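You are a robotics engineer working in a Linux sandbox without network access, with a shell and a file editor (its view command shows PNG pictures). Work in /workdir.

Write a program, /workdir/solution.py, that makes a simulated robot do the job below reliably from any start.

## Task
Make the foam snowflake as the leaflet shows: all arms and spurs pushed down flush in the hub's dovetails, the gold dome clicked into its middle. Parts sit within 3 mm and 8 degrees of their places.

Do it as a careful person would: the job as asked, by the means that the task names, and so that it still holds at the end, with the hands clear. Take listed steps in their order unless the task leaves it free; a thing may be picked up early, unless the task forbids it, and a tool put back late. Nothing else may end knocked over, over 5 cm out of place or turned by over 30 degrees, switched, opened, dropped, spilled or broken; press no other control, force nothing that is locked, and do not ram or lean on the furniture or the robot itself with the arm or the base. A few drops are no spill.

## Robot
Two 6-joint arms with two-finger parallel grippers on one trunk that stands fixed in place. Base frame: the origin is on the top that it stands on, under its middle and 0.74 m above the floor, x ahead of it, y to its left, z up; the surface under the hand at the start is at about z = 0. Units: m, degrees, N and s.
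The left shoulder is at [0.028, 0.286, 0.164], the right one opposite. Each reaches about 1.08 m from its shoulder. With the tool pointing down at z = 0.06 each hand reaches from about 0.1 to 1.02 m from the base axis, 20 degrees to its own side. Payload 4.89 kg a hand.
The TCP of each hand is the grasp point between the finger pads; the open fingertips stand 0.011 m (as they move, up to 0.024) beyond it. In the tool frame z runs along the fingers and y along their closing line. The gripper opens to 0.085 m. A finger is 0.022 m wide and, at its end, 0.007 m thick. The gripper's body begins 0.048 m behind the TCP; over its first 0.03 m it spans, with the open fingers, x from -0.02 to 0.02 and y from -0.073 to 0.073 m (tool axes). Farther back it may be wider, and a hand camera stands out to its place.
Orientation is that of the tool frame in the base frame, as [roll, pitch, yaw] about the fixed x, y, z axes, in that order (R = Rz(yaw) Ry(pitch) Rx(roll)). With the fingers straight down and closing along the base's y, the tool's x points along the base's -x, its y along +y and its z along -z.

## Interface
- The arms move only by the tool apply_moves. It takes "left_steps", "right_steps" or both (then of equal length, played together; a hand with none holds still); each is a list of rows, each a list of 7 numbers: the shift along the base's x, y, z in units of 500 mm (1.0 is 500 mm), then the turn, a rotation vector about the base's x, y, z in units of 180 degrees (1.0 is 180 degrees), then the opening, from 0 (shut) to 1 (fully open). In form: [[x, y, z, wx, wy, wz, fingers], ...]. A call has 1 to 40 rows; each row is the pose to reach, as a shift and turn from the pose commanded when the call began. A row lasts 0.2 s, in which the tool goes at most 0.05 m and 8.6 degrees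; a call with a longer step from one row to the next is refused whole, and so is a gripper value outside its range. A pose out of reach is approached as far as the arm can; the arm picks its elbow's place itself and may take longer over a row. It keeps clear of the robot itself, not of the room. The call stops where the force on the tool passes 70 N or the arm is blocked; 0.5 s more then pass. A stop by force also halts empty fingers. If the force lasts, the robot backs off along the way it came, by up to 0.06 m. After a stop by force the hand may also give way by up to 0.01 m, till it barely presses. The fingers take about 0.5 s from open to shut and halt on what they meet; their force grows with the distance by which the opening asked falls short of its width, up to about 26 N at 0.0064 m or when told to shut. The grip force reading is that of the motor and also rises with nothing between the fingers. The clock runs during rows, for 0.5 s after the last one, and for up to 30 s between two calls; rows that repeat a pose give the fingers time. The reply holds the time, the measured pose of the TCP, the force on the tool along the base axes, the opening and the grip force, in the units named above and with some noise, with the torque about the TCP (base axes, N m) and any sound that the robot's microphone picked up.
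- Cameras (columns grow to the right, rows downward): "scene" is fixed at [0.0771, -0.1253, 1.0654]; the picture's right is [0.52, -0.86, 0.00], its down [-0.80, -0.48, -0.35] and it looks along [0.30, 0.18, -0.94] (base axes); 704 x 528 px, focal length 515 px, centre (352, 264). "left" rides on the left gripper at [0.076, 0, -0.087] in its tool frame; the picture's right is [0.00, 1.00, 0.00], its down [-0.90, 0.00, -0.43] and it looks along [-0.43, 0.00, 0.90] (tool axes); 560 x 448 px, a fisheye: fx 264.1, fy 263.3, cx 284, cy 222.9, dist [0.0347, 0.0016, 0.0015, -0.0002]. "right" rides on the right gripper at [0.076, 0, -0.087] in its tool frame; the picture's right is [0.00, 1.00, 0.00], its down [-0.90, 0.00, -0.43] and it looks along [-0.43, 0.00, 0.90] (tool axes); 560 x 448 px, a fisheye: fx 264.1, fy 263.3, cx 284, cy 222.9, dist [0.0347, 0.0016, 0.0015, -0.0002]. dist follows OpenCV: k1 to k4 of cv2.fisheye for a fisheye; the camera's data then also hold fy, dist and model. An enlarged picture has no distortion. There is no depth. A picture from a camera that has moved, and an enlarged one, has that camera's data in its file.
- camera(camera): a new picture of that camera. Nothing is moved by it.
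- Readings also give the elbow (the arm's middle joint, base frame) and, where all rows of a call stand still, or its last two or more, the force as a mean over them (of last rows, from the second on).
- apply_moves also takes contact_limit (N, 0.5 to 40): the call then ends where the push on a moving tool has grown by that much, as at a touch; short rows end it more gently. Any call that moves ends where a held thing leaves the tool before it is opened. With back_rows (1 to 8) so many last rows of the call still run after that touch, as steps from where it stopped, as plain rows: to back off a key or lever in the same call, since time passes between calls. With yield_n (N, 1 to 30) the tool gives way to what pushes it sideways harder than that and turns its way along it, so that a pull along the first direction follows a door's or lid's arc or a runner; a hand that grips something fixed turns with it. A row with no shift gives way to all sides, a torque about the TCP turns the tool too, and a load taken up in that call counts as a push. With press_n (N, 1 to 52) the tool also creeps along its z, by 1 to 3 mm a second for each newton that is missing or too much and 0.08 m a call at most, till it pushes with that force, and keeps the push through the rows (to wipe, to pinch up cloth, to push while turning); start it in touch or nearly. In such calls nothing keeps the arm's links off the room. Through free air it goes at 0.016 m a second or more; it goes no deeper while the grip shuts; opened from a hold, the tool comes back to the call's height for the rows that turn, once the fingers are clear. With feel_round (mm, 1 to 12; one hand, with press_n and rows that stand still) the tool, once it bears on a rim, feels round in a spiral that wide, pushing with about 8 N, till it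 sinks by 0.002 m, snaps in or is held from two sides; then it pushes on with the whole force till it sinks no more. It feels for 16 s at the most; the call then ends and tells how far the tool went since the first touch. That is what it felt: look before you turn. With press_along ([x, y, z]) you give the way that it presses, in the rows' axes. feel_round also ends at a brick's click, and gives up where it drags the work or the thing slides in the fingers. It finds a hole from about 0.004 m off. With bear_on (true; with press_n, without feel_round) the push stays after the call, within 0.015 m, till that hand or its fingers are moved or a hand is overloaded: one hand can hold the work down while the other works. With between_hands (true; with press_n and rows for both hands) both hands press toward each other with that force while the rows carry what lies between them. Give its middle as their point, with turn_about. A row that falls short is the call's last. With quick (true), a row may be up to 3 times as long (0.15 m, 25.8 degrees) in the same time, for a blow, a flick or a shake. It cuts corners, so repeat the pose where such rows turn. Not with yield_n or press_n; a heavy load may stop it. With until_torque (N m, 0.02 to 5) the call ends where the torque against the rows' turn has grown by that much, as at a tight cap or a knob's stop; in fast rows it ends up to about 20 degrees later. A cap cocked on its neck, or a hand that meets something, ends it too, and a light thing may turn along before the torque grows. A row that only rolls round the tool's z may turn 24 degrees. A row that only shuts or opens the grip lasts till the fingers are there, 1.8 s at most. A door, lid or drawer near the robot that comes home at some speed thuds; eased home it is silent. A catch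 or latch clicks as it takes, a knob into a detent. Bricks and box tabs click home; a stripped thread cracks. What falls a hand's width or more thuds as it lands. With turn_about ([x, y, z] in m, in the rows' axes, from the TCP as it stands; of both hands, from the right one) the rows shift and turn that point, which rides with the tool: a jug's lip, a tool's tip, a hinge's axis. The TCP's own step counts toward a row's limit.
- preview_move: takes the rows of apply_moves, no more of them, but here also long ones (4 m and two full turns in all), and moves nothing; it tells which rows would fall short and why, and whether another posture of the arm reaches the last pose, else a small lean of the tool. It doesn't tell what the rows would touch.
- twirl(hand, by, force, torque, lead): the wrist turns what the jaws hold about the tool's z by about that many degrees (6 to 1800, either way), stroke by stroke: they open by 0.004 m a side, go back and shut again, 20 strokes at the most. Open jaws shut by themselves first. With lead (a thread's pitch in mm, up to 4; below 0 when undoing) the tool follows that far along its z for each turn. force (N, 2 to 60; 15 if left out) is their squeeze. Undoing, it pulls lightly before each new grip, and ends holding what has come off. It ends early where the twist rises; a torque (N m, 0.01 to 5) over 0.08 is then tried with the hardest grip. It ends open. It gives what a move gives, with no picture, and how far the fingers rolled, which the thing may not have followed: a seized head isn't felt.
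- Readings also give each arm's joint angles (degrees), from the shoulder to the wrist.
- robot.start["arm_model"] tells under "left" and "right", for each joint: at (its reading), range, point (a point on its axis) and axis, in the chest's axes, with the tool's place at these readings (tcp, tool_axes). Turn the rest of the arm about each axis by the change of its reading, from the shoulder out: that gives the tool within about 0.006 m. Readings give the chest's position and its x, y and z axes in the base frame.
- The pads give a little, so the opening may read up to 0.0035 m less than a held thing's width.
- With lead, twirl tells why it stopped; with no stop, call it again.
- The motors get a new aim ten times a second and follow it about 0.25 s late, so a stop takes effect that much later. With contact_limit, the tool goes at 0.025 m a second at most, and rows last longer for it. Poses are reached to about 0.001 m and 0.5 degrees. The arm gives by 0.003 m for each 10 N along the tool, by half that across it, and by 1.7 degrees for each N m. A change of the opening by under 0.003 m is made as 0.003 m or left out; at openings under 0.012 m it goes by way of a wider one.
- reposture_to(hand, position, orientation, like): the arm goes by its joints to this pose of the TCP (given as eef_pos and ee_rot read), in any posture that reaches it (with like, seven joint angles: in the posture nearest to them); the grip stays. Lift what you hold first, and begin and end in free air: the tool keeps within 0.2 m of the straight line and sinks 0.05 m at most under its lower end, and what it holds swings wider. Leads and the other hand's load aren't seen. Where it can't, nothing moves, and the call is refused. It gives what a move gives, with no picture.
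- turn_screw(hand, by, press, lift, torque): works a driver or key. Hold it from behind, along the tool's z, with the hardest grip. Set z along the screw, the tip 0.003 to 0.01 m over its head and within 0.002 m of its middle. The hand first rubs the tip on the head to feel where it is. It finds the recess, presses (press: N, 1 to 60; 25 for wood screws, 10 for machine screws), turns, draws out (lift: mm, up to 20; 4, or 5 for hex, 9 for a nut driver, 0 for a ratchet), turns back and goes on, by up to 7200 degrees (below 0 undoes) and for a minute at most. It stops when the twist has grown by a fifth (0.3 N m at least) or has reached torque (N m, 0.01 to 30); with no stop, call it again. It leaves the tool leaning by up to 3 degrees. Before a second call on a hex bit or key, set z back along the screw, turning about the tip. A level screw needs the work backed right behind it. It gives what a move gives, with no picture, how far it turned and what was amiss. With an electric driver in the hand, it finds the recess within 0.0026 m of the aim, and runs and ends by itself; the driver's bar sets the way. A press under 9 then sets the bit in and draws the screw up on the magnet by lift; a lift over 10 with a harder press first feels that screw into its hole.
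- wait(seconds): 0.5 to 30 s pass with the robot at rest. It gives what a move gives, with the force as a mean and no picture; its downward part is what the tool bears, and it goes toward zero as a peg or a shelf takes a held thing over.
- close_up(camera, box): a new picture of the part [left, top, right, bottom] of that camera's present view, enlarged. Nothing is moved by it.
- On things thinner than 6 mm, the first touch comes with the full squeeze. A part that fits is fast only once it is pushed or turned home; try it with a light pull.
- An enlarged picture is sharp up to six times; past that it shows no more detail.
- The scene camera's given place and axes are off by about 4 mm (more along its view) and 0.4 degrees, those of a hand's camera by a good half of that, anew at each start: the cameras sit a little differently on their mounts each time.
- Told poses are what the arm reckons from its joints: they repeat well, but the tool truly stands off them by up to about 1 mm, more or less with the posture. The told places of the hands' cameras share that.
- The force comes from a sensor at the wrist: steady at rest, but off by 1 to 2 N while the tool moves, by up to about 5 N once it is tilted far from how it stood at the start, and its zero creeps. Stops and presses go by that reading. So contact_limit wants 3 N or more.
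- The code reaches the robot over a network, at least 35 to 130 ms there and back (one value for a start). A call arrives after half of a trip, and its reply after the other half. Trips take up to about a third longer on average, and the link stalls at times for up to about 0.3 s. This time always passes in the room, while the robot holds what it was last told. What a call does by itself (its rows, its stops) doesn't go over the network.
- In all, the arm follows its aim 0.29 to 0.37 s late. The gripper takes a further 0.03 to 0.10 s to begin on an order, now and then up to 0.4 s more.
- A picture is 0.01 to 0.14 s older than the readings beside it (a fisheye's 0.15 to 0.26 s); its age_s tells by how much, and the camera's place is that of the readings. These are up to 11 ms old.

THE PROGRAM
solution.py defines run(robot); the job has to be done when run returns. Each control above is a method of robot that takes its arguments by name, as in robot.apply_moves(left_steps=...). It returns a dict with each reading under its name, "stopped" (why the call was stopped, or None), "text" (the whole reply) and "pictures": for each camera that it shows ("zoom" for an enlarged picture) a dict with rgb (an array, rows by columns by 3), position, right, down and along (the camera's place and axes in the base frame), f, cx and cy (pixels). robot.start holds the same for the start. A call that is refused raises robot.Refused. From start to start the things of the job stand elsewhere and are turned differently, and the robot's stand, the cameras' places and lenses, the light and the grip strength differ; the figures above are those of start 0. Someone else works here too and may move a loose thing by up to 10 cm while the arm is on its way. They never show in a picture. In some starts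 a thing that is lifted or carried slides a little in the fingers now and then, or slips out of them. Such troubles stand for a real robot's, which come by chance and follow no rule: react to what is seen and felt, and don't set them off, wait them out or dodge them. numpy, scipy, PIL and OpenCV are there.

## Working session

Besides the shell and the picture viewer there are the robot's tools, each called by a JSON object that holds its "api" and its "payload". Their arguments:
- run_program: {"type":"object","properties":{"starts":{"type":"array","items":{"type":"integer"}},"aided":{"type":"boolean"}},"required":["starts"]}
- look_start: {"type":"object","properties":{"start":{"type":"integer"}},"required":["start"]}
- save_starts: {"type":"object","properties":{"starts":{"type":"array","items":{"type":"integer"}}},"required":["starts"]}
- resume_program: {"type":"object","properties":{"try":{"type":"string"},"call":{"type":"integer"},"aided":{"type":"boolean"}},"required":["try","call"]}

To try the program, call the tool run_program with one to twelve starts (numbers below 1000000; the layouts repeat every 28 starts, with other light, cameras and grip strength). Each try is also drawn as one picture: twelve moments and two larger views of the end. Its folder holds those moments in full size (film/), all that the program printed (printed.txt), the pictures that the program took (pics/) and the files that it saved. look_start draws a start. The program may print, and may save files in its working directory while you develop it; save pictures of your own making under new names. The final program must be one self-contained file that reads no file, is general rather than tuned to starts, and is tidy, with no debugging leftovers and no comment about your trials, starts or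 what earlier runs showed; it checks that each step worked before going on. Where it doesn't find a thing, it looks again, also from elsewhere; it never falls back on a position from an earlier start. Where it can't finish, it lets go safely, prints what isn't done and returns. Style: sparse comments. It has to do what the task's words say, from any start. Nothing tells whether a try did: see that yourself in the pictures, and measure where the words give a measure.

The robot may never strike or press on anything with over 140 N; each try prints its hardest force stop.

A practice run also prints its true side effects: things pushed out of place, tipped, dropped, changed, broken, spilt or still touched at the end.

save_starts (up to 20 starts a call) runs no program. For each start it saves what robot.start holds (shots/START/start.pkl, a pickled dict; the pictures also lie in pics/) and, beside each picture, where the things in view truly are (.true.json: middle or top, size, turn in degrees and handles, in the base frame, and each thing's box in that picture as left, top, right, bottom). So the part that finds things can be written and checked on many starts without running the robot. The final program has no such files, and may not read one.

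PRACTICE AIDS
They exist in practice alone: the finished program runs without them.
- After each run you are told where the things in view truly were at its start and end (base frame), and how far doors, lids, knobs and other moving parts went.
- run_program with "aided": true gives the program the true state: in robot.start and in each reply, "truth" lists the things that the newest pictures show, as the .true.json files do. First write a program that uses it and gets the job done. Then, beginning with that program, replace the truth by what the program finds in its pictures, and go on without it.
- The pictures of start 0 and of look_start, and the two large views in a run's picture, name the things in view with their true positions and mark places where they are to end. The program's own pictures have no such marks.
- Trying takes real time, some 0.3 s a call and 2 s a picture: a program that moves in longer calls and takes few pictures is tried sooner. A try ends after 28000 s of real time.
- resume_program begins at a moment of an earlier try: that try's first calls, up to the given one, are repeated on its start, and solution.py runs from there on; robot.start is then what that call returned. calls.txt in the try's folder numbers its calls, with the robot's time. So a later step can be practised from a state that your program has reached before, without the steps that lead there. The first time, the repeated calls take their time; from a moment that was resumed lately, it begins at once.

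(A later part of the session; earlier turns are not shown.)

```bash
cd /workdir; cat src/f_job.py
```

```text
# ---------------------------------------------------------------- the job

COARSE, FINE = (5, 3, 1.5, 0.7, 0.3), (2, 1, 0.5, 0.3)
HUB_SPREAD = spread(10, [3, 3, 10])

# Places to look from: x, y to the hand's own side of the hub, z, and the hand's turn to that side.
LOOKOUTS = [(0.29, 0.08, 0.24, 0), (0.33, 0.32, 0.24, 0), (0.49, 0.28, 0.26, 0)]
MORE_LOOKOUTS = [(0.26, 0.0, 0.2, -50), (0.33, 0.2, 0.18, -30), (0.35, 0.48, 0.22, 30), (0.42, 0.12, 0.25, 110),
                 (0.5, 0.42, 0.24, 120)]


@dataclass
class Load:
    part: Part
    grasp: Grasp
    held: np.ndarray  # the part's pose in the tool frame
    sight: np.ndarray = None  # the camera's line of sight to it, likewise

    def hangs_lower(self, distance):
        """Corrects the part's distance from the camera by the height at which it was felt to touch."""
        self.held = shift(*(self.sight * np.clip(distance, -6 * MM, 6 * MM) / self.sight[2])) @ self.held


def in_slot(error, aside=3 * MM, height=16 * MM, lean=10):
    """Is a part that is so far off its seated pose in its slot, if perhaps not down?"""
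    return np.linalg.norm(error[:2, 3]) < aside and -5 * MM < error[2, 3] < height and tilt(error) < lean


class Job:
    def __init__(self, robot):
        self.robot = robot
        readings = dict(robot.wait(seconds=0.5))
        self.hands = [Hand(robot, name, readings) for name in ("right", "left")]
        self.active = None
        self.world = World()
        self.planner = Planner(self.world, self.hands)
        self.home = set()
        self.doubtful = []

    # ------------------------------------------------------------ getting about

    def travel(self, hand, goal, opening=None, rest=3):
        wide = max(hand.gap, hand.opening if opening is None else opening)
        hand.go(self.planner.route(hand, hand.at, goal, wide, hand.load and (hand.load.part, hand.load.held)), opening, rest)

    def park(self, hand):
        goal = shift(0.35, 0.6 * hand.side, 0.34) @ FLIP
        if gap_between(hand.at, goal)[0] > 0.02:
            self.travel(hand, goal, rest=0)

    def use(self, hand):
        for other in self.hands:
            if other is not hand:
                self.park(other)
        self.active = hand

    def visit(self, hand, goal, opening):
        """Goes to a place to look from, if the arm can."""
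        self.use(hand)
        if not (hand.reaches(goal) and self.world.room(hand, goal, opening) > 8 * MM
                and hand.can_follow(self.planner.route(hand, hand.at, goal, opening))):
            return False
        self.travel(hand, goal, opening)
        return True

    def lookouts(self, hand, places):
        middle = 0.05 if self.world.kit is None else self.world.kit[1, 3]
        for x, y, z, yaw in places:
            if self.visit(hand, level(x, middle + y * hand.side, z, yaw * hand.side) @ FLIP, 0):
                yield hand.picture()

    # ------------------------------------------------------------ looking

    def fit_hub(self, view, reaches=FINE, others=()):
        world, shape = self.world, SHAPES["hub"]
        others = [*world.placed(), *others]
        at, quality = fit(view, shape, world.hub, reaches, (world.hub, HUB_SPREAD), others)
        if quality < 0.7:
            for _, guess in search(view, shape, [world.hub @ turn("z", yaw) for yaw in (-4, 0, 4)], 22, 2):
                other, score = fit(view, shape, guess, COARSE, (guess, HUB_SPREAD), others)
                if score > quality + 0.1:
                    at, quality = other, score
        log("   hub", pp(at), tr("hub", at), "%.2f" % quality)  #D
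        if quality > 0.45:
            world.hub = at
        return quality > 0.45

    def spot_hub(self, hand, wide):
        world, shape = self.world, SHAPES["hub"]
        if world.hub is not None and self.fit_hub(hand.close_up(apply(world.hub, shape.hull)), COARSE):
            return True
        facing = 0 if world.hub is None else heading(world.hub)
        for x, y, _ in TopView(wide, world.leaflet()).bright_discs():
            guesses = [level(x, y, BOARD + THICK / 2, facing + yaw) for yaw in range(-30, 30, 4)]
            found = search(wide, shape, guesses, 25, 3)
            if found and found[0][0] > 0.3:
                view = hand.close_up(apply(found[0][1], shape.hull))
                at, quality = max((fit(view, shape, at, COARSE, (at, HUB_SPREAD)) for _, at in found), key=lambda r: r[1])
                log("hub found", pp(at), "%.2f %.2f" % (found[0][0], quality))  #D
                if quality > 0.45:
                    world.hub = at
                    if world.kit is None:
                        world.kit = level(*at[:2, 3], 0, heading(at))
                    return True
        return False

    def find_hub(self):
        for hand in self.hands:
            for wide in self.lookouts(hand, [(0.36, 0.06, 0.24, 0), *MORE_LOOKOUTS[:2], (0.42, -0.05, 0.3, 0)]):
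                if self.spot_hub(hand, wide):
                    return
        raise Setback("the hub is not to be seen")

    def calibrate(self, hand):
        """Finds how the camera sits from two opposite looks at the hub."""
        seen = []
        for yaw in (-70, 110):
            goal = level(*self.world.hub[:2, 3], 0.12, -yaw * hand.side) @ shift(0.035) @ FLIP
            if not self.visit(hand, goal, FULL_OPENING):
                return
            view = hand.close_up(apply(self.world.hub, 1.1 * SHAPES["hub"].hull))
            if not self.fit_hub(view, COARSE):
                raise Setback("the hub is not where it was")
            seen.append(self.world.hub[:3, 3])
        centre = np.r_[np.mean(seen, axis=0)[:2], BOARD + THICK / 2]
        error = view.at[:3, :3].T @ (centre - seen[-1])
        log("mount", hand.name, error * 1000)  #D
        if np.linalg.norm(error) > 20 * MM:
            raise Setback("two looks at the hub do not agree")
        hand.mount, hand.calibrated = shift(*error), True
        self.world.hub = moved_to(self.world.hub, centre)
        self.world.kit = level(*centre[:2], 0, (heading(self.world.kit) + heading(self.world.hub)) / 2)

    def seat_error(self, view, slot, reaches):
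        """Where the part in a slot is, in the frame that it should have, and how well it was seen."""
        world, shape, seat = self.world, SHAPES[kind_of(slot)], self.world.seat(slot)
        others = [(SHAPES["hub"], world.hub), *world.placed(slot)]
        prior = seat, spread([1, 1, 4], 0.5 if slot == DOME_SLOT else 3)
        results = []
        for rise in (0, 5 * MM, 11 * MM):
            results.append(fit(view, shape, seat @ shift(z=rise), reaches, prior, others))
            if results[-1][1] > 0.8:
                break
        at, quality = max(results, key=lambda result: result[1])
        log("   seat", slot, pp(inv(seat) @ at), tr(kind_of(slot), at) if quality > 0.5 else "", "%.2f" % quality)  #D
        return inv(seat) @ at, quality

    def review_slots(self, hand, wide):
        """Notes which slots hold a part, and which of those parts are not down."""
        world = self.world
        for slot in range(13):
            shape, seat = SHAPES[kind_of(slot)], world.seat(slot)
            if slot not in world.seated and self.seat_error(wide, slot, FINE)[1] < 0.4:
                continue
            error, quality = self.seat_error(hand.close_up(apply(seat, shape.hull)), slot, FINE)
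            if quality > (0.4 if slot in world.seated else 0.7) and in_slot(error):
                world.seated.add(slot)
                if error[2, 3] > 2.5 * MM:
                    self.home.discard(slot)
            else:
                world.seated.discard(slot)
                self.home.discard(slot)

    def review(self):
        for search_first in (self.world.hub is None, True):
            if search_first:
                self.find_hub()
            hand = self.active
            if self.visit(hand, shift(*self.world.hub[:2, 3], 0.25) @ shift(0.05) @ FLIP, FULL_OPENING):
                wide = hand.picture()
                if self.spot_hub(hand, wide):
                    if hand.calibrated and np.linalg.norm((self.world.hub - self.world.kit)[:2, 3]) > 2.5 * MM:
                        self.world.kit = level(*self.world.hub[:2, 3], 0, heading(self.world.hub))
                    return self.review_slots(hand, wide)
        raise Setback("the hub is not to be seen from above")

    def identify(self, hand, wide, kind, spot, reach=35):
        """Looks closely for a part of this kind near the spot, and notes it."""
        world, shape = self.world, SHAPES[kind]
        known = world.near(spot, 0.12)
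        best, quality, view = None, 0, None
        for leaning in (False, True):
            found = [at for score, at in search(wide, shape, ways_to_lie(kind, spot, leaning), reach, 6, known) if score > 0.25]
            if not found:
                continue
            if view is None or not view.inside(view.project(apply(found[0], shape.hull))).all():
                view = hand.close_up(apply(found[0], shape.middle) + Box((-50, -50, -10), (50, 50, 10)).hull * (1 if kind == "arm" else 0.7))
            for guess in found:
                prior = guess, spread(15, 0.5 if kind == "dome" and not leaning else 25)
                at, score = fit(view, shape, guess, COARSE, prior)
                if score > quality + 0.05 * leaning and self.is_plausible(kind, at) and colour_fits(view, kind, at):
                    best, quality = world.settled(kind, at, view.eye), score
            if quality > 0.8:
                break
        log("identify", kind, spot * 1000, "%.2f" % quality, "" if best is None else pp(best @ shift(*shape.middle)) + tr(kind, best))  #D
        if quality > 0.75:
            world.loose.append(Part(kind, best))
        elif quality > 0.55:
            self.doubtful.append((quality, Part(kind, best)))

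    def is_plausible(self, kind, at):
        world, shape = self.world, SHAPES[kind]
        overlap = distances(apply(at, shape.hull), world.things()) < -2 * MM
        duplicate = any(np.linalg.norm(apply(at, shape.middle) - apply(where, other.middle)) < 14 * MM
                        for other, where in world.things() if other is shape)
        return -8 * MM < world.height_over_ground(shape, at) < 35 * MM and overlap.mean() < 0.15 and not duplicate

    def missing(self):
        return [kind for kind in SLOTS
                if len(self.world.free_slots(kind)) > sum(part.kind == kind for part in self.world.loose)]

    def scan(self, hand, wide):
        world = self.world
        for _ in range(2):
            count = len(world.loose)
            for kind, spot in TopView(wide, world.things() + world.leaflet()).blobs():
                x, y, _ = apply(inv(world.kit), spot)
                off_robot = min(np.linalg.norm(spot - other.base) for other in self.hands) > 0.085 and spot[0] > -0.02
                if kind in self.missing() and off_robot and x < 0.38 and abs(y) < 0.58:
                    self.identify(hand, wide, kind, spot)
            if len(world.loose) == count:
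                break

    def scan_flake(self, hand, wide):
        """Looks for parts that lie on or against the flake, where their colour does not stand out."""
        for kind in self.missing():
            for x, y in [(0, 0), *(0.08 * turn("z", a)[:2, 0] for a in range(0, 360, 60))]:
                if kind in self.missing():
                    self.identify(hand, wide, kind, apply(self.world.hub, [x, y, 15 * MM]), 48)

    def survey(self):
        """Finds the hub, what is in it, and all loose parts."""
        world = self.world
        world.loose, self.doubtful = [], []
        self.review()
        for hand in self.hands:
            if not hand.calibrated:
                self.calibrate(hand)
        for places in (LOOKOUTS, MORE_LOOKOUTS):
            for hand in sorted(self.hands, key=lambda hand: hand is not self.active):
                for place in places:
                    for wide in self.lookouts(hand, [place] if self.missing() else []):
                        self.scan(hand, wide)
                        if place is MORE_LOOKOUTS[0]:
                            self.scan_flake(hand, wide)
        for _, part in sorted(self.doubtful, key=lambda item: -item[0]):
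            if part.kind in self.missing() and self.is_plausible(part.kind, part.at):
                log("note doubtful", part.kind)  #D
                world.loose.append(part)
        log("survey", sorted(world.seated), [p.kind for p in world.loose], "missing", self.missing())  #D

    def look_again(self, hand, part):
        """Updates a loose part's pose from close by."""
        view = hand.close_up(apply(part.at, part.shape.hull))
        view.blockers += self.world.leaflet()
        prior = part.at, spread(8, 0.5 if part.kind == "dome" and tilt(part.at) < 3 else 10)
        at, quality = fit(view, part.shape, part.at, COARSE, prior, self.world.near(part.middle, 0.05, part))
        log("   again", part.kind, pp(inv(part.at) @ at), tr(part.kind, at), "%.2f" % quality)  #D
        if quality > 0.65:
            part.at = self.world.settled(part.kind, at, view.eye)
            return
        self.world.loose.remove(part)
        wide = hand.picture()
        self.identify(hand, wide, part.kind, part.middle)
        self.scan(hand, wide)
        if part.kind in self.missing():
            raise Setback(f"the {part.kind} is not where it was")

    def fit_load(self, view, shape, hand):
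        """The held part's pose, also if it has slid or swung between the pads, and how well it was seen."""
        world, load = self.world, hand.load
        guess, others = hand.at @ load.held, [(SHAPES["hub"], world.hub)]
        slack = spread(4, 1) if load.part.kind == "dome" else spread([4, 1, 4], [0.7, 4, 0.7])

        def evidence(result):
            return (result[1] - 0.25) * len(view.visible_edges(shape, result[0], others)[0])

        near = fit(view, shape, guess, (3, *FINE), (guess, slack), others)
        if near[1] > 0.7:
            return near
        pivot = inv(load.held) @ shift(z=10 * MM)
        swung = [guess @ pivot @ turn("y", angle) @ inv(pivot) for angle in range(-30, 31, 6)]
        found = search(view, shape, swung, 14, 5, world.near(guess[:3, 3], 0.05, load.part))
        far = [fit(view, shape, start, COARSE, (start, slack * 2), others) for _, start in found]
        far = [result for result in far if abs((inv(guess) @ result[0])[1, 3]) < 2.5 * MM
               and result[1] > near[1] + 0.12 and evidence(result) > 1.2 * evidence(near)]
        return max(far, key=evidence, default=near)

    def look_at_load(self, hand, slot, needed=0.42):
        """Measures the held part and the hub in one picture."""
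        world, load = self.world, hand.load
        kind, shape, guess = load.part.kind, load.part.shape, hand.at @ load.held
        hub = SHAPES["hub"].hull
        if kind != "dome":
            shape = shape.squashed(min((hand.gap + 0.2 * MM) / load.grasp.width, 1))
            hub = apply(turn("z", 30 * slot), [[0, -0.04, 0.01], [0, 0.04, 0.01]])
        view = hand.close_up(np.r_[apply(guess, shape.hull[shape.hull[:, 0] < 45 * MM]), apply(world.hub, hub)])
        at, quality = self.fit_load(view, shape, hand)
        log("   load", pp(inv(guess) @ at), tr(kind, at), "%.2f" % quality)  #D
        if quality < needed:
            raise Setback(f"the {kind} is not to be seen in the fingers")
        if not self.fit_hub(view, (3, *FINE), [(shape, at)]):
            raise Setback("the hub is not where it was")
        # Depth rests on the width of squashed foam. Its error shows whenever the part has not slid across the view.
        change, sight = at[:3, 3] - guess[:3, 3], unit(at[:3, 3] - view.eye)
        if abs(change @ unit(np.cross(sight, at[:3, 1]))) < 1.5 * MM and gap_between(guess, at)[1] < 4:
            hand.depth_errors[kind] = change @ sight
        load.held = inv(hand.at) @ shift(*(-sight * hand.depth_errors[kind])) @ at
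        load.sight = hand.at[:3, :3].T @ sight

    # ------------------------------------------------------------ handling

    def take(self, hand, part, grasp):
        tool = grasp.on(part)
        hand.go([backed(tool, 30 * MM)], grasp.opening, rest=0)
        stopped = all(hand.follow([tool], step=5 * MM, limit=5) for _ in range(2))
        if stopped or gap_between(hand.at, tool)[0] > 3 * MM:
            self.planner.failed.append(tool)
            raise Setback("the fingers met something on their way down")
        hand.grip(0)
        if not 0.4 * grasp.width < hand.gap < grasp.width + 3 * MM:
            self.planner.failed.append(tool)
            hand.grip(grasp.opening)
            raise Setback(f"the {part.kind} is not between the fingers")
        held = inv(hand.at) @ part.at @ grasp.skew
        nominal = inv(grasp.tool)
        hand.load = Load(part, grasp, moved_to(nominal, [held[0, 3], nominal[1, 3], held[2, 3]]))
        hand.go([shift(z=15 * MM) @ hand.aim, lifted(hand.aim)])
        self.check_load(hand)

    @staticmethod
    def check_load(hand):
        if hand.gap < 0.4 * hand.load.grasp.width:
            raise Setback(f"the {hand.load.part.kind} slipped out of the fingers")

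    def release(self, hand):
        """Opens a little and draws the fingers off the part."""
        hand.grip(hand.load.grasp.width + RELEASE)
        self.world.loose = [part for part in self.world.loose if part is not hand.load.part]
        hand.load = None
        hand.follow([backed(hand.aim, 35 * MM)], step=15 * MM, rest=0)
        hand.grip(max(hand.opening, 50 * MM))

    def put_down(self, hand, goal):
        load = hand.load
        tool = goal @ inv(load.held)
        self.travel(hand, lifted(tool), rest=0)
        self.check_load(hand)
        hand.follow([shift(z=15 * MM) @ tool, tool], step=4 * MM, limit=4)
        self.release(hand)
        self.world.loose.append(self.planner.landing(load.part, load.grasp, goal))

    def line_up(self, hand, slot, target):
        """Brings the held part to a pose given in the hub's frame, by what the camera shows."""
        for _ in range(4):
            hand.go([self.world.hub @ target @ inv(hand.load.held)], rest=2)
            self.check_load(hand)
            self.look_at_load(hand, slot)
            error = untwist(inv(self.world.hub @ target) @ hand.aim @ hand.load.held)
            log("   error", error * [1e3, 1e3, 1e3, 57.3, 57.3, 57.3])  #D
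            if (np.abs(error) < spread([0.8, 0.6, 1.2], 1.5)).all():
                return

    def insert(self, hand, slot, goal):
        world, load = self.world, hand.load
        kind, seat = load.part.kind, inv(world.hub) @ goal
        depth = Dome.PEG if slot == DOME_SLOT else THICK

        def tool(height, nudge=0.0):
            return world.hub @ seat @ shift(nudge, 0, height) @ inv(load.held)

        def lower(path, step, limit):
            """Lowers the part. Returns the height at which it bears on something, or None."""
            stopped = hand.follow(path, step=step, rest=2, limit=limit)
            self.check_load(hand)
            push = hand.force[2] - free
            if stopped or push > 3.5 or hand.at[2, 3] > path[-1][2, 3] + 1.5 * MM:
                return hand.at[2, 3] - tool(0)[2, 3] + push * 0.1 * MM

        self.travel(hand, tool(depth + 30 * MM), rest=0)
        for nudge in np.array([0, 0, 0.8, -0.8]) * MM:
            self.check_load(hand)
            hand.go([tool(depth + 14 * MM)], rest=2)
            free = hand.force[2]
            self.look_at_load(hand, slot)
            short = next((height for height in np.arange(0, 7, 1.5) * MM
                          if world.room(hand, tool(height), load.grasp.width + RELEASE, load.part) > 0), None)
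            if short is None or not hand.reaches(tool(short)):
                raise Setback(f"the {kind} has slid too far in the fingers")
            self.line_up(hand, slot, seat @ shift(nudge, 0, depth + 2.5 * MM))
            height = lower([tool(depth + 2 * MM, nudge), tool(0.65 * depth, nudge)], 1.2 * MM, 10)
            if height is None:
                break
            log("note blocked %.1f" % ((height - depth) * 1000))  #D
            load.hangs_lower(height - depth + 0.8 * MM)
        else:
            raise Setback(f"the {kind} does not enter the hub")
        height = lower([tool(short + (0.5 if slot == DOME_SLOT else -0.6) * MM)], 2.5 * MM, 8)
        if slot != DOME_SLOT and height is not None and 1.5 * MM < height < 6 * MM:
            log("note bottomed %.1f" % (height * 1000))  #D
            load.hangs_lower(height)
            hand.follow([tool(0.3 * MM)], step=0.6 * MM, limit=5)
        self.look_at_load(hand, slot, needed=0.3)
        error = inv(world.hub @ seat) @ hand.at @ load.held
        log("   in", pp(error))  #D
        if not in_slot(error, 5 * MM, depth - 3 * MM, 18):
            raise Setback(f"the {kind} has not gone into the hub")
        self.release(hand)
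        world.seated.add(slot)

    def press(self, hand, slot, force):
        """Pushes the part in a slot down with the fingertips, which the hub stops where it is flush."""
        top = Dome.SKIRT + Dome.CAP if slot == DOME_SLOT else THICK / 2
        spot = apply(self.world.seat(slot), [0, 0, top + fingertip(0)])
        tool = level(*spot, heading(hand.at) + 180) @ FLIP
        hand.go([shift(z=30 * MM) @ tool], 6 * MM * (kind_of(slot) == "arm"), rest=2)
        hand.follow([shift(z=-14 * MM) @ tool], step=2 * MM, limit=force)
        hand.follow([shift(z=40 * MM) @ tool], rest=0)
        hand.grip(50 * MM)

    def stand_over(self, slot):
        """The hand that now hovers where it sees the slot."""
        seat = self.world.seat(slot)
        if self.active and np.linalg.norm((self.active.at[:3, 3] - apply(seat, [0.02, 0, 0.05]))) < 0.035:
            return self.active
        for hand, yaw in itertools.product(self.planner.hands_for(seat[:3, 3]), (0, 40, -40)):
            if self.visit(hand, seat @ turn("z", yaw) @ shift(0.02, 0, 0.06) @ FLIP, 50 * MM):
                return hand
        raise Setback("no hand gets over the hub")

    def finish(self, slot):
        """Sees to it that a part that is in its slot is flush, and that the dome has clicked."""
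        hand, shape = self.stand_over(slot), SHAPES[kind_of(slot)]
        latched = slot != DOME_SLOT or "snap" in hand.heard
        for force in (18, 28, 36, None):
            seat = self.world.seat(slot)
            view = hand.close_up(np.r_[apply(seat, shape.hull), apply(self.world.hub, SHAPES["hub"].hull)])
            if not self.fit_hub(view):
                raise Setback("the hub is not where it was")
            error, quality = self.seat_error(view, slot, FINE)
            if quality < 0.5 or not in_slot(error):
                break
            proud = (apply(error, shape.middle) - shape.middle)[2]
            if latched and ((proud < 1.5 * MM and tilt(error) < 5) or (force != 18 and proud < 2.4 * MM and tilt(error) < 7)):
                self.home.add(slot)
                return
            if force:
                self.press(hand, slot, force + 6 * (slot == DOME_SLOT))
                latched = latched or "snap" in hand.heard or force > 30
        self.world.seated.discard(slot)
        raise Setback(f"the {kind_of(slot)} does not sit in the hub")

    def let_go(self, hand):
        """Sets down whatever the hand holds, and gets the hand clear."""
        hand.follow([backed(hand.at, max(2 * MM, 0.085 - hand.at[2, 3]))], step=15 * MM)
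        load = hand.load
        if load and hand.gap > 3 * MM:
            here = apply(hand.at @ load.held, load.part.shape.middle)
            for goal in itertools.islice(self.planner.free_places(hand, load.part, load.grasp, here), 0, 60, 5):
                try:
                    if hand.can_follow(self.planner.route(hand, hand.at, goal @ inv(load.held), hand.gap)):
                        return self.put_down(hand, goal)
                except (Setback, self.robot.Refused):
                    if hand.gap < 3 * MM:
                        break
            else:
                hand.follow([moved_to(hand.at, [*hand.at[:2, 3], 0.03])], step=3 * MM, limit=3)
                return self.release(hand)
        hand.load = None

    # ------------------------------------------------------------ the order of work

    def is_workable(self, plan):
        hand, grasp = plan.hand, plan.grasp
        self.use(hand)
        pick, place = grasp.on(plan.part), plan.goal @ grasp.tool
        try:
            there = self.planner.route(hand, hand.at, backed(pick, HOVER), max(grasp.opening, LOOK_OPENING))
            across = self.planner.route(hand, lifted(pick), lifted(place), grasp.width, (plan.part, inv(grasp.tool)))
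        except Setback:
            return False
        return hand.can_follow(there[::-3][::-1] + [pick] + across[::-3][::-1] + [place, backed(place, 35 * MM)])

    def step(self, kind):
        plan = next(filter(self.is_workable, self.planner.plans(kind, self.active)), None)
        if plan is None:
            self.planner.failed.clear()
            raise Setback(f"no {kind} is to be had")
        hand, part, grasp = plan.hand, plan.part, plan.grasp
        log("PLAN", hand.name, part.kind, pp(part.at @ shift(*part.shape.middle)), "slot", plan.slot, "lean %.0f" % (180 - tilt(grasp.on(part))), "roll", grasp.roll, "w %.0f skew %.0f" % (grasp.width * 1000, gap_between(np.eye(4), grasp.skew)[1]), "" if plan.slot is not None else pp(plan.goal))  #D
        before = part.at
        self.travel(hand, backed(grasp.on(part), HOVER), max(grasp.opening, LOOK_OPENING))
        self.look_again(hand, part)
        distance, angle = gap_between(before, part.at)
        if part not in self.world.loose or distance > 10 * MM or angle > 12 or not self.planner.can_take(hand, part, grasp, 0):
            return
        self.take(hand, part, grasp)
        if plan.slot is None:
            self.put_down(hand, plan.goal)
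        else:
            hand.heard = ""
            self.insert(hand, plan.slot, plan.goal)

    def build(self):
        world, known, setbacks = self.world, False, 0
        for _ in range(90):
            if _ == 65: return  #D
            try:
                if not known:
                    if self.active:
                        self.let_go(self.active)
                    self.survey()
                    known = True
                if world.seated - self.home:
                    self.finish(min(world.seated - self.home))
                elif world.next_kind():
                    self.step(world.next_kind())
                else:
                    self.review()
                    if len(self.home) == 13:
                        return
                    known = world.next_kind() is None
            except (Setback, self.robot.Refused) as why:
                print(f"Looking again: {why}.")
                log("SETBACK", why)  #D
                known, setbacks = False, setbacks + 1
                if setbacks == 15:
                    return
                if setbacks == 9: return  #D

    def leave(self):
        for hand in sorted(self.hands, key=lambda hand: hand is not self.active):
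            for action in [self.let_go] * (hand is self.active) + [self.park]:
                try:
                    action(hand)
                except (Setback, self.robot.Refused) as why:
                    print(f"The {hand.name} hand did not get clear: {why}.")


def run(robot):
    job = Job(robot)
    try:
        job.build()
    finally:
        undone = {kind: sum(slot not in job.home for slot in slots) for kind, slots in SLOTS.items()}
        if any(undone.values()):
            print("Not done, still to be seated:", ", ".join(f"{count} {kind}" for kind, count in undone.items() if count))
        else:
            print("The snowflake is complete.")
        job.leave()
```

```bash
cd /workdir; cat src/a_geom.py src/b_view.py
```

```text
"""Assembles the foam snowflake: spurs, then arms, then the dome, guided by the hand cameras."""
import copy
import functools
import itertools
from dataclasses import dataclass, field

import cv2
import numpy as np
from scipy.spatial.transform import Rotation

MM = 0.001
THICK = 20 * MM
BOARD = 12 * MM
HUB_RIM = 55.5 * MM
FLAKE_RADIUS = 142 * MM
FULL_OPENING = 85 * MM


# ---------------------------------------------------------------- poses (4x4 matrices)

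def pose(rot=None, pos=(0, 0, 0)):
    m = np.eye(4)
    if rot is not None:
        m[:3, :3] = rot
    m[:3, 3] = pos
    return m


def shift(x=0.0, y=0.0, z=0.0):
    return pose(None, (x, y, z))


def turn(axis, degrees):
    return pose(Rotation.from_euler(axis, degrees, degrees=True).as_matrix())


def twist(v):
    return pose(Rotation.from_rotvec(v[3:]).as_matrix(), v[:3])


def untwist(m):
    return np.r_[m[:3, 3], Rotation.from_matrix(m[:3, :3]).as_rotvec()]


def inv(m):
    return pose(m[:3, :3].T, -m[:3, :3].T @ m[:3, 3])


def apply(m, pts):
    return np.asarray(pts) @ m[:3, :3].T + m[:3, 3]


def unit(v):
    return v / (np.linalg.norm(v, axis=-1, keepdims=True) + 1e-12)


def heading(m):
    return np.degrees(np.arctan2(m[1, 0], m[0, 0]))


def tilt(m):
    return np.degrees(np.arccos(np.clip(m[2, 2], -1, 1)))


def level(x, y, z, yaw):
    return shift(x, y, z) @ turn("z", yaw)


def moved_to(m, point):
    return pose(m[:3, :3], point)


def backed(tool, distance):
    return tool @ shift(z=-distance)


def gap_between(a, b):
    """Distance (m) and angle (degrees) between two poses."""
    d = untwist(inv(a) @ b)
    return np.linalg.norm(d[:3]), np.degrees(np.linalg.norm(d[3:]))


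def spread(shift_mm, turn_deg):
    """Standard deviations of a pose along and about its own axes."""
    return np.r_[np.broadcast_to(shift_mm, 3) * MM, np.radians(np.broadcast_to(turn_deg, 3))]


# ---------------------------------------------------------------- shapes

class Box:
    """A box between two corners (mm), with points on its surface."""

    def __init__(self, a, b, spacing=20):
        self.lo, self.hi = np.minimum(a, b) * MM, np.maximum(a, b) * MM
        counts = np.ceil(np.abs(np.subtract(a, b)) / spacing).astype(int) + 1
        grid = np.stack(np.meshgrid(*map(np.linspace, self.lo, self.hi, counts)), -1).reshape(-1, 3)
        self.hull = grid[self.distance(grid) > -1e-9]

    def distance(self, pts):
        return np.maximum(self.lo - pts, pts - self.hi).max(-1)


class Prism:
    """A flat part: an outline (mm) extruded about z = 0. `cap` is the outline of its faces where bevelled."""
    CELL = 0.2 * MM
    BEVEL = 1.5 * MM

    def __init__(self, outline, cap=None, hole=None):
        self.half = THICK / 2
        self.scale = np.ones(3)
        self.slope = 0.0 if cap is None else MM / self.BEVEL
        self.outline = np.array(outline, float) * MM
        rings = [(self.outline, self.outline if cap is None else np.array(cap, float) * MM)]
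        if hole is not None:
            rings.append((np.array(hole, float)[::-1] * MM,) * 2)
        self.lo = np.r_[self.outline.min(0), -self.half]
        self.hi = np.r_[self.outline.max(0), self.half]
        self.middle = (self.lo + self.hi) / 2
        self._make_field([ring for ring, _ in rings])
        self._make_edges(rings)
        self.hull = np.r_[[[*p, z] for p in self.outline for z in self.lo[2:] * [1, -1]], self.points[::4]]

    def _make_field(self, rings):
        self.origin = self.lo[:2] - 30 * MM
        size = np.ceil((self.hi[:2] + 30 * MM - self.origin) / self.CELL).astype(int)
        mask = np.zeros(size[::-1], np.uint8)
        cv2.fillPoly(mask, [np.round((r - self.origin) / self.CELL * 16).astype(np.int32) for r in rings], 1, shift=4)
        inner = cv2.distanceTransform(mask, cv2.DIST_L2, 5)
        self.field = (cv2.distanceTransform(1 - mask, cv2.DIST_L2, 5) - np.maximum(inner - 1, 0)) * self.CELL

    def _make_edges(self, rings):
        rows = []

        def add(a, b, face1, face2):
            length = np.linalg.norm(b - a)
            if length > 1.5 * MM:
                count = max(1, int((length - MM) / (1.3 * MM)))
                for s in 0.5 * MM + (np.arange(count) + 0.5) / count * (length - MM):
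                    rows.append([a + (b - a) * s / length, (b - a) / length, face1, face2])

        for ring, cap in rings:
            along = unit(np.roll(ring, -1, 0) - ring)
            side = np.c_[along[:, 1], -along[:, 0], np.zeros(len(ring))]
            inset = np.linalg.norm(cap - ring, axis=1) > 0
            for i in range(len(ring)):
                j = (i + 1) % len(ring)
                for up in (-1, 1):
                    top, face = np.array([0, 0, up]), side[i]
                    if inset[i] and inset[j]:
                        face = unit(side[i] * self.BEVEL + top * (side[i, :2] @ (ring[i] - cap[i])))
                        z = up * (self.half - self.BEVEL)
                        add(np.r_[ring[i], z], np.r_[ring[j], z], face, side[i])
                    add(np.r_[cap[i], up * self.half], np.r_[cap[j], up * self.half], top, face)
                z = self.half - self.BEVEL * inset[i]
                add(np.r_[ring[i], -z], np.r_[ring[i], z], side[i], side[i - 1])
        self.points, self.tangents, self.face1, self.face2 = np.array(rows, float).transpose(1, 0, 2)

    def distance(self, pts):
        """Signed distance from the surface, valid up to 30 mm."""
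        pts = pts / self.scale
        cell = np.rint((pts[..., :2] - self.origin) / self.CELL).astype(int)
        flat = self.field[np.clip(cell[..., 1], 0, self.field.shape[0] - 1),
                          np.clip(cell[..., 0], 0, self.field.shape[1] - 1)]
        over = np.abs(pts[..., 2]) - self.half
        return np.maximum(flat + self.slope * (pts[..., 0] < 0) * np.clip(over + self.BEVEL, 0, self.BEVEL), over)

    def edges(self, eye, faint=False):
        """Edge points and tangents that face a camera at `eye`; the bevels' creases count as faint."""
        sight = unit(eye - self.points)
        one, two = (sight * self.face1).sum(1), (sight * self.face2).sum(1)
        low, sharp = np.minimum(one, two), (self.face1 * self.face2).sum(1) < (0.85 if faint else 0.3)
        keep = (np.maximum(one, two) > 0.03) & ((low < 0) | (sharp & (low > 0.03)))
        return self.points[keep], self.tangents[keep]

    def squashed(self, ratio):
        """The same part, narrowed by a grip."""
        other = copy.copy(self)
        other.scale = np.array([1, ratio, 1])
        other.points, other.tangents = self.points * other.scale, unit(self.tangents * other.scale)
        other.face1, other.face2 = unit(self.face1 / other.scale), unit(self.face2 / other.scale)
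        return other


class Dome:
    """The centre dome, with its origin where the peg meets the body."""
    RADIUS, SKIRT, CAP, PEG_RADIUS, PEG = np.array([21.5, 9.7, 12.3, 8.5, 10]) * MM

    def __init__(self):
        rise = np.radians(np.linspace(0, 88, 30))
        body = [(self.RADIUS, 0), *zip(self.RADIUS * np.cos(rise), self.SKIRT + self.CAP * np.sin(rise))]
        peg = [(self.PEG_RADIUS, 0), (self.PEG_RADIUS, MM - self.PEG), (self.PEG_RADIUS - MM, -self.PEG)]
        around = np.radians(np.arange(0, 360, 3))
        self.clouds = [np.array([[r * np.cos(a), r * np.sin(a), z] for r, z in profile for a in around])
                       for profile in (body, peg)]
        self.hull = np.concatenate(self.clouds)[::7]
        self.lo, self.hi = self.hull.min(0), self.hull.max(0)
        self.middle = np.array([0, 0, 8 * MM])

    def distance(self, pts):
        r, z = np.linalg.norm(pts[..., :2], axis=-1), pts[..., 2]
        body = np.maximum(np.hypot(r, np.maximum(z - self.SKIRT, 0) * self.RADIUS / self.CAP) - self.RADIUS, -z)
        return np.minimum(body, np.maximum(r - self.PEG_RADIUS, np.abs(z) - self.PEG))

    def edges(self, eye, faint=False):
        """Points and tangents of the outline seen from `eye`."""
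        sight = unit(self.middle - eye)
        across = np.linalg.svd(sight[None])[2][1:]
        points, tangents = [], []
        for cloud in self.clouds:
            flat = (cloud - eye) @ across.T / ((cloud - eye) @ sight)[:, None]
            ring = cloud[cv2.convexHull(np.float32(flat * 1000), returnPoints=False)[:, 0]]
            for a, b in zip(ring, np.roll(ring, -1, 0)):
                count = max(1, int(np.linalg.norm(np.cross(b - a, sight)) / MM))
                points += [a + (b - a) * (i + 0.5) / count for i in range(count)]
                tangents += [unit(b - a)] * count
        return np.array(points), np.array(tangents)


def hides(shape, at, pts, eye):
    """Which of the points does the shape, at pose `at`, hide from the eye?"""
    back = inv(at)
    start = apply(back, pts)
    ray = unit(apply(back, eye) - start) + 1e-9
    a, b = (shape.lo - start) / ray, (shape.hi - start) / ray
    near, far = np.maximum(np.minimum(a, b).max(1), 0.5 * MM), np.maximum(a, b).min(1)
    hit = far > near
    steps = near[hit, None] + (far - near)[hit, None] * np.linspace(0.02, 0.98, 20)
    hit[hit] = (shape.distance(start[hit, None] + ray[hit, None] * steps[..., None]) < -0.1 * MM).any(1)
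    return hit


def distances(pts, obstacles):
    """Each point's distance from the nearest of the (shape, pose) pairs."""
    return np.min([shape.distance(apply(inv(at), pts)) for shape, at in obstacles], axis=0)


def from_segment(pts, a, b):
    share = np.clip((pts - a) @ (b - a) / ((b - a) @ (b - a)), 0, 1)
    return np.linalg.norm(pts - a - share[:, None] * (b - a), axis=1)


def mirrored(half):
    """A counter-clockwise outline from its upper half, given from tail to tip."""
    return [(x, -y) for x, y in half] + list(half[-2::-1])


def dovetailed(end, neck, body):
    """A part whose bevelled tail has these half widths at its end and its neck."""
    return Prism(mirrored([(-14, end), (0, neck)] + body),
                 mirrored([(-13, end - 1.03 - (end - neck) / 14), (0, neck - 1.03)] + body))


def twig(root, centre):
    """A round-ended branch of an arm's outline."""
    arc = np.radians(52 + np.linspace(90, -90, 7))
    return [root[0], *(centre + 4.5 * np.c_[np.cos(arc), np.sin(arc)]).tolist(), root[1]]


def hub_shape():
    outline = []
    for k in range(12):
        floor, mouth = (9.39, 6.2) if k % 2 else (5.86, 3.85)
        tooth = [(55.5, -mouth), (41.55, -floor), (41.55, floor), (55.5, mouth), (55.5, 55.5 * np.tan(np.pi / 12))]
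        outline += list(np.array(tooth) @ turn("z", 30 * k)[:2, :2].T)
    return Prism(outline, hole=[10.29 * turn("z", 60 * k)[:2, 0] for k in range(6)])


# Arms and spurs have their origin between the shoulders and x towards the tip.
SHAPES = {
    "hub": hub_shape(),
    "dome": Dome(),
    "spur": dovetailed(5.5, 3.45, [(0, 6), (12, 8), (24, 8), (40, 0)]),
    "arm": dovetailed(9, 5.8, [(0, 9), *twig([(34.35, 8.07), (45.55, 7.77)], (50.75, 22.35)),
                               *twig([(57.8, 7.44), (69, 7.14)], (69.3, 15.2)), (74, 7), (86, 0)]),
}


# ---------------------------------------------------------------- pictures and model fitting

class View:
    """A picture with its camera; `mount` corrects the camera's told pose."""

    def __init__(self, pic, mount=np.eye(4), blockers=()):
        self.pic = pic
        self.rgb = np.ascontiguousarray(pic["rgb"][..., :3])
        self.size = np.array(self.rgb.shape[1::-1])
        axes = Rotation.from_matrix(np.column_stack([pic["right"], pic["down"], pic["along"]])).as_matrix()
        self.at = pose(axes, pic["position"]) @ mount
        self.eye = self.at[:3, 3]
        self.focal = np.array([pic["f"], pic.get("fy", pic["f"])])
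        self.centre = np.array([pic["cx"], pic["cy"]]) - 0.5
        self.fisheye = pic.get("model") == "fisheye"
        self.blockers = list(blockers)
        self._smooth = {}

    def project(self, pts):
        p = (np.asarray(pts) - self.eye) @ self.at[:3, :3]
        if not self.fisheye:
            return p[..., :2] / np.maximum(p[..., 2:], 1e-3) * self.focal + self.centre
        r = np.linalg.norm(p[..., :2], axis=-1, keepdims=True) + 1e-12
        angle = np.arctan2(r, p[..., 2:])
        bent = angle * np.polyval([*self.pic["dist"][::-1], 1], angle ** 2)
        return p[..., :2] / r * bent * self.focal + self.centre

    def inside(self, uv, margin=3):
        framed = ((uv >= margin) & (uv <= self.size - 1 - margin)).all(-1)
        return framed & (np.linalg.norm((uv - self.centre) / self.focal, axis=-1) < 1.08)

    def pixels_per_m(self, point):
        return self.focal[0] / np.linalg.norm(point - self.eye)

    def smooth(self, sigma):
        if sigma not in self._smooth:
            self._smooth[sigma] = cv2.GaussianBlur(self.rgb.astype(np.float32), (0, 0), sigma)
        return self._smooth[sigma]

    def sample(self, uv, sigma=0.8):
        uv = np.asarray(uv, np.float32)
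        return cv2.remap(self.smooth(sigma), uv[..., 0], uv[..., 1], cv2.INTER_LINEAR, borderMode=cv2.BORDER_REPLICATE)

    def visible_edges(self, shape, at, others=(), every=1, faint=False):
        pts, tangents = (a[::every] for a in shape.edges(apply(inv(at), self.eye), faint))
        world = apply(at, pts)
        keep = self.inside(self.project(world))
        for other in [(shape, at), *others, *self.blockers]:
            keep[keep] = ~hides(*other, world[keep], self.eye)
        return pts[keep], tangents[keep]

    def project_edges(self, at, pts, tangents):
        uv = self.project(apply(at, pts))
        return uv, unit(self.project(apply(at, pts + tangents * 0.2 * MM)) - uv)

    def find_edges(self, at, pts, tangents, reach):
        """Looks across each model edge for colour steps: pixels, normals, and each step's offset and strength."""
        uv, along = self.project_edges(at, pts, tangents)
        normal = np.c_[-along[:, 1], along[:, 0]]
        step = max(1.0, reach / 12)
        offsets = np.arange(-np.ceil(reach / step) - 2, np.ceil(reach / step) + 3) * step
        line = uv[:, None] + normal[:, None] * offsets[:, None]
        sigma = 0.8 if step < 1.5 else 1.6
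        rails = [self.sample(line + along[:, None] * side * 2 * step, sigma) for side in (-1, 0, 1)]
        profile = sum(rails) / 3
        slope = np.linalg.norm(profile[:, 2:] - profile[:, :-2], axis=2)
        across = np.linalg.norm(rails[2] - rails[0], axis=2)[:, 2:-2] / 2
        gain = 130 / (profile[:, 2:-2].mean(2) + 40)
        before, peak, after = slope[:, :-2], slope[:, 1:-1], slope[:, 2:]
        strength = np.where((peak > before) & (peak >= after) & (across < 0.6 * peak), peak, 0)
        fine = 0.5 * (after - before) / np.maximum(2 * peak - before - after, 1e-6)
        return uv, normal, offsets[2:-2] + np.clip(fine, -0.5, 0.5) * step, np.clip((strength - 3) * gain / 26, 0, 1)


def match_edges(offset, weight, expected, width):
    """For each edge point the best colour step near its expected offset, with a robust weight."""
    merit = weight / (1 + ((offset - expected[:, None]) / width) ** 2) ** 2
    best = merit.argmax(1)
    rows = np.arange(len(best))
    return offset[rows, best], merit[rows, best]


def fit(view, shape, at, reaches, prior=None, others=()):
    """Moves a shape until its edges meet the picture's. `reaches` are search distances in mm, coarse to fine,
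    `prior` is a pose with its spread. Returns the pose and the share of its edges that were found."""
    anchor, sigma = prior or (at, spread(30, 40))
    scale = view.pixels_per_m(apply(at, shape.middle))
    for reach in reaches:
        pts, tangents = view.visible_edges(shape, at, others, 2 if reach > 1 else 1, faint=reach < 2)
        if len(pts) < 15:
            return at, 0.0
        reach = max(reach * MM * scale, 2.5)
        uv, normal, offset, weight = view.find_edges(at, pts, tangents, reach)

        def moved(m):
            return ((view.project(apply(m, pts)) - uv) * normal).sum(1)

        jac = np.column_stack([moved(at @ twist(d)) for d in np.eye(6) * 1e-5]) / 1e-5
        for width in reach * np.array([1, 0.7, 0.5, 0.35, 0.35]):
            now = moved(at)
            found, merit = match_edges(offset, weight, now, width)
            w = merit / (0.5 * width + 1) ** 2
            lhs = jac.T @ (jac * w[:, None]) + np.diag(sigma ** -2.0)
            rhs = jac.T @ (w * (found - now)) - untwist(inv(anchor) @ at) / sigma ** 2
            at = at @ twist(np.linalg.solve(lhs, rhs))
    return at, support(view, shape, at, others)


def support(view, shape, at, others=()):
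    """The share of a shape's visible edges that the picture shows."""
    pts, tangents = view.visible_edges(shape, at, others)
    if len(pts) < 20:
        return 0.0
    _, _, offset, weight = view.find_edges(at, pts, tangents, 3)
    return float((np.minimum(weight * 4, 1) * (np.abs(offset) < 1.3)).max(1).mean())


# ---------------------------------------------------------------- finding things

# The logarithm of blue over red.
BLUENESS = {"spur": (0.33, 2), "arm": (-0.25, 0.3), "dome": (-9, -0.85)}


def edge_bins(view, shape, at, scale, every):
    """A shape's edge points in the picture shrunk by `scale`, and which of eight directions they run in."""
    uv, along = view.project_edges(at, *view.visible_edges(shape, at, every=every))
    return np.int32((uv + 0.5) * scale), np.rint(np.arctan2(along[:, 1], along[:, 0]) * 8 / np.pi).astype(int) % 8


def edge_maps(view, scale, known):
    """Edge strength for each direction, without the edges of known things."""
    small = cv2.resize(view.rgb, None, fx=scale, fy=scale, interpolation=cv2.INTER_AREA)
    small = cv2.GaussianBlur(np.log(small.astype(np.float32) + 20), (0, 0), 0.7)
    gy, gx = np.gradient(small, axis=(0, 1))
    slopes = [np.linalg.norm(gy * np.cos(a) - gx * np.sin(a), axis=2) for a in np.arange(8) * np.pi / 8]
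    maps = [np.float32(np.clip((slopes[k] - 1.5 * slopes[k - 4] - 0.01) / 0.07, 0, 1)) for k in range(8)]
    for thing in known:
        for cell, k in zip(*edge_bins(view, *thing, scale, 1)):
            for near in (k - 1, k, k - 7):
                cv2.circle(maps[near], cell.tolist(), 2, 0, -1)
    return [cv2.GaussianBlur(cv2.dilate(m, None), (0, 0), 1) for m in maps]


def search(view, shape, guesses, reach, count, known=()):
    """Slides each guessed pose level by up to `reach` mm to where it meets most edges; returns the best ones."""
    middle = apply(guesses[0], shape.middle)
    per_mm = view.pixels_per_m(middle) * MM
    scale = min(1.0, 1 / per_mm)
    r = int(reach * per_mm * scale)
    maps = [np.pad(m, r) for m in edge_maps(view, scale, known)]
    found = []
    for at in guesses:
        cells, bins = edge_bins(view, shape, at, scale, 3)
        if len(cells) < 15:
            continue
        total = sum(maps[k][v:v + 2 * r + 1, u:u + 2 * r + 1] for k, (u, v) in zip(bins, cells))
        best = np.array(np.unravel_index(total.argmax(), total.shape))[::-1]
        probes = view.project(apply(at, shape.middle) + np.diag([MM, MM, 0]))
        slide = np.linalg.solve((probes[:2] - probes[2]).T, (best - r) / scale) * MM
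        found.append((total.max() / (len(cells) + 3), shift(*slide) @ at))
    return sorted(found, key=lambda item: -item[0])[:count]


class TopView:
    """A wide picture redrawn as seen from above, in log colours."""
    CELL = 1.5 * MM

    def __init__(self, view, known=()):
        span = np.arange(-0.36, 0.36, self.CELL)
        self.grid = np.stack(np.meshgrid(view.eye[0] + span, view.eye[1] + span, [28 * MM]), -1)[:, :, 0]
        uv = view.project(self.grid)
        self.colour = np.log(view.sample(uv) + 8)
        cover = np.zeros(view.rgb.shape[:2], np.uint8)
        for shape, at in [*known, *view.blockers]:
            cv2.fillConvexPoly(cover, cv2.convexHull(np.int32(view.project(apply(at, shape.hull)))), 1)
        cover = cv2.remap(cv2.dilate(cover, None, iterations=2), np.float32(uv), None, cv2.INTER_NEAREST)
        self.free = view.inside(uv) & (cover == 0)

    def disc(self, radius):
        return cv2.getStructuringElement(cv2.MORPH_ELLIPSE, (2 * int(radius / self.CELL) + 1,) * 2)

    def bright_discs(self, count=3):
        """Where something as large as the hub stands out white from a dark ground."""
        white = self.colour.min(2)
        inner, ring = np.float32(self.disc(38 * MM)), np.float32(self.disc(80 * MM))
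        cv2.circle(ring, (len(ring) // 2,) * 2, int(60 * MM / self.CELL), 0, -1)
        contrast = (cv2.filter2D(white, -1, inner / inner.sum()) - cv2.filter2D(white, -1, ring / ring.sum())) * self.free
        peaks = (contrast == cv2.dilate(contrast, self.disc(30 * MM))) & (contrast > 0.2)
        return self.grid[peaks][np.argsort(-contrast[peaks])[:count]]

    def blobs(self):
        """Patches with the colour and size of a part, as (kind, place)."""
        bright = cv2.morphologyEx(self.colour[..., 2], cv2.MORPH_TOPHAT, self.disc(24 * MM)) > 0.18
        blueness = self.colour[..., 2] - self.colour[..., 0]
        for kind, least, most in (("spur", 200, 3000), ("arm", 500, 8000), ("dome", 400, 3500)):
            low, high = BLUENESS[kind]
            mask = self.free & (blueness > low) & (blueness < high) & (bright | (kind == "dome"))
            count, labels = cv2.connectedComponents(cv2.morphologyEx(np.uint8(mask), cv2.MORPH_OPEN, np.ones((3, 3))))
            areas = np.bincount(labels.ravel()) * (self.CELL / MM) ** 2
            for label in range(1, count):
                if least < areas[label] < most:
                    yield kind, self.grid[labels == label].mean(0)


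def colour_fits(view, kind, at):
    """Has the picture this part's colour where the part would be?"""
    shape = SHAPES[kind]
    inner = apply(at, shape.middle + 0.6 * (shape.hull - shape.middle))
    inner = inner[shape.distance(apply(inv(at), inner)) < 0]
    for blocker in view.blockers:
        inner = inner[~hides(*blocker, inner, view.eye)]
    if len(inner) == 0:
        return False
    red, _, blue = np.log(view.sample(view.project(inner)[None])[0] + 8).T
    return BLUENESS[kind][0] < np.median(blue - red) < BLUENESS[kind][1]


def ways_to_lie(kind, spot, leaning):
    """Poses that a part with its middle at the spot may have: upright ones, or all others."""
    if kind == "dome":
        turns = itertools.product(range(0, 360, 30), (37, 90, 160), [0]) if leaning else [(0, 0, 0)]
    elif leaning:
        turns = itertools.product(range(0, 360, 15), (0, -22, 22), (0, -25, 25, 90))
    else:
        turns = itertools.product(range(0, 360, 10), [0], [0])
    return [shift(*spot) @ turn("ZYX", angles) @ shift(*-SHAPES[kind].middle) for angles in turns]
```

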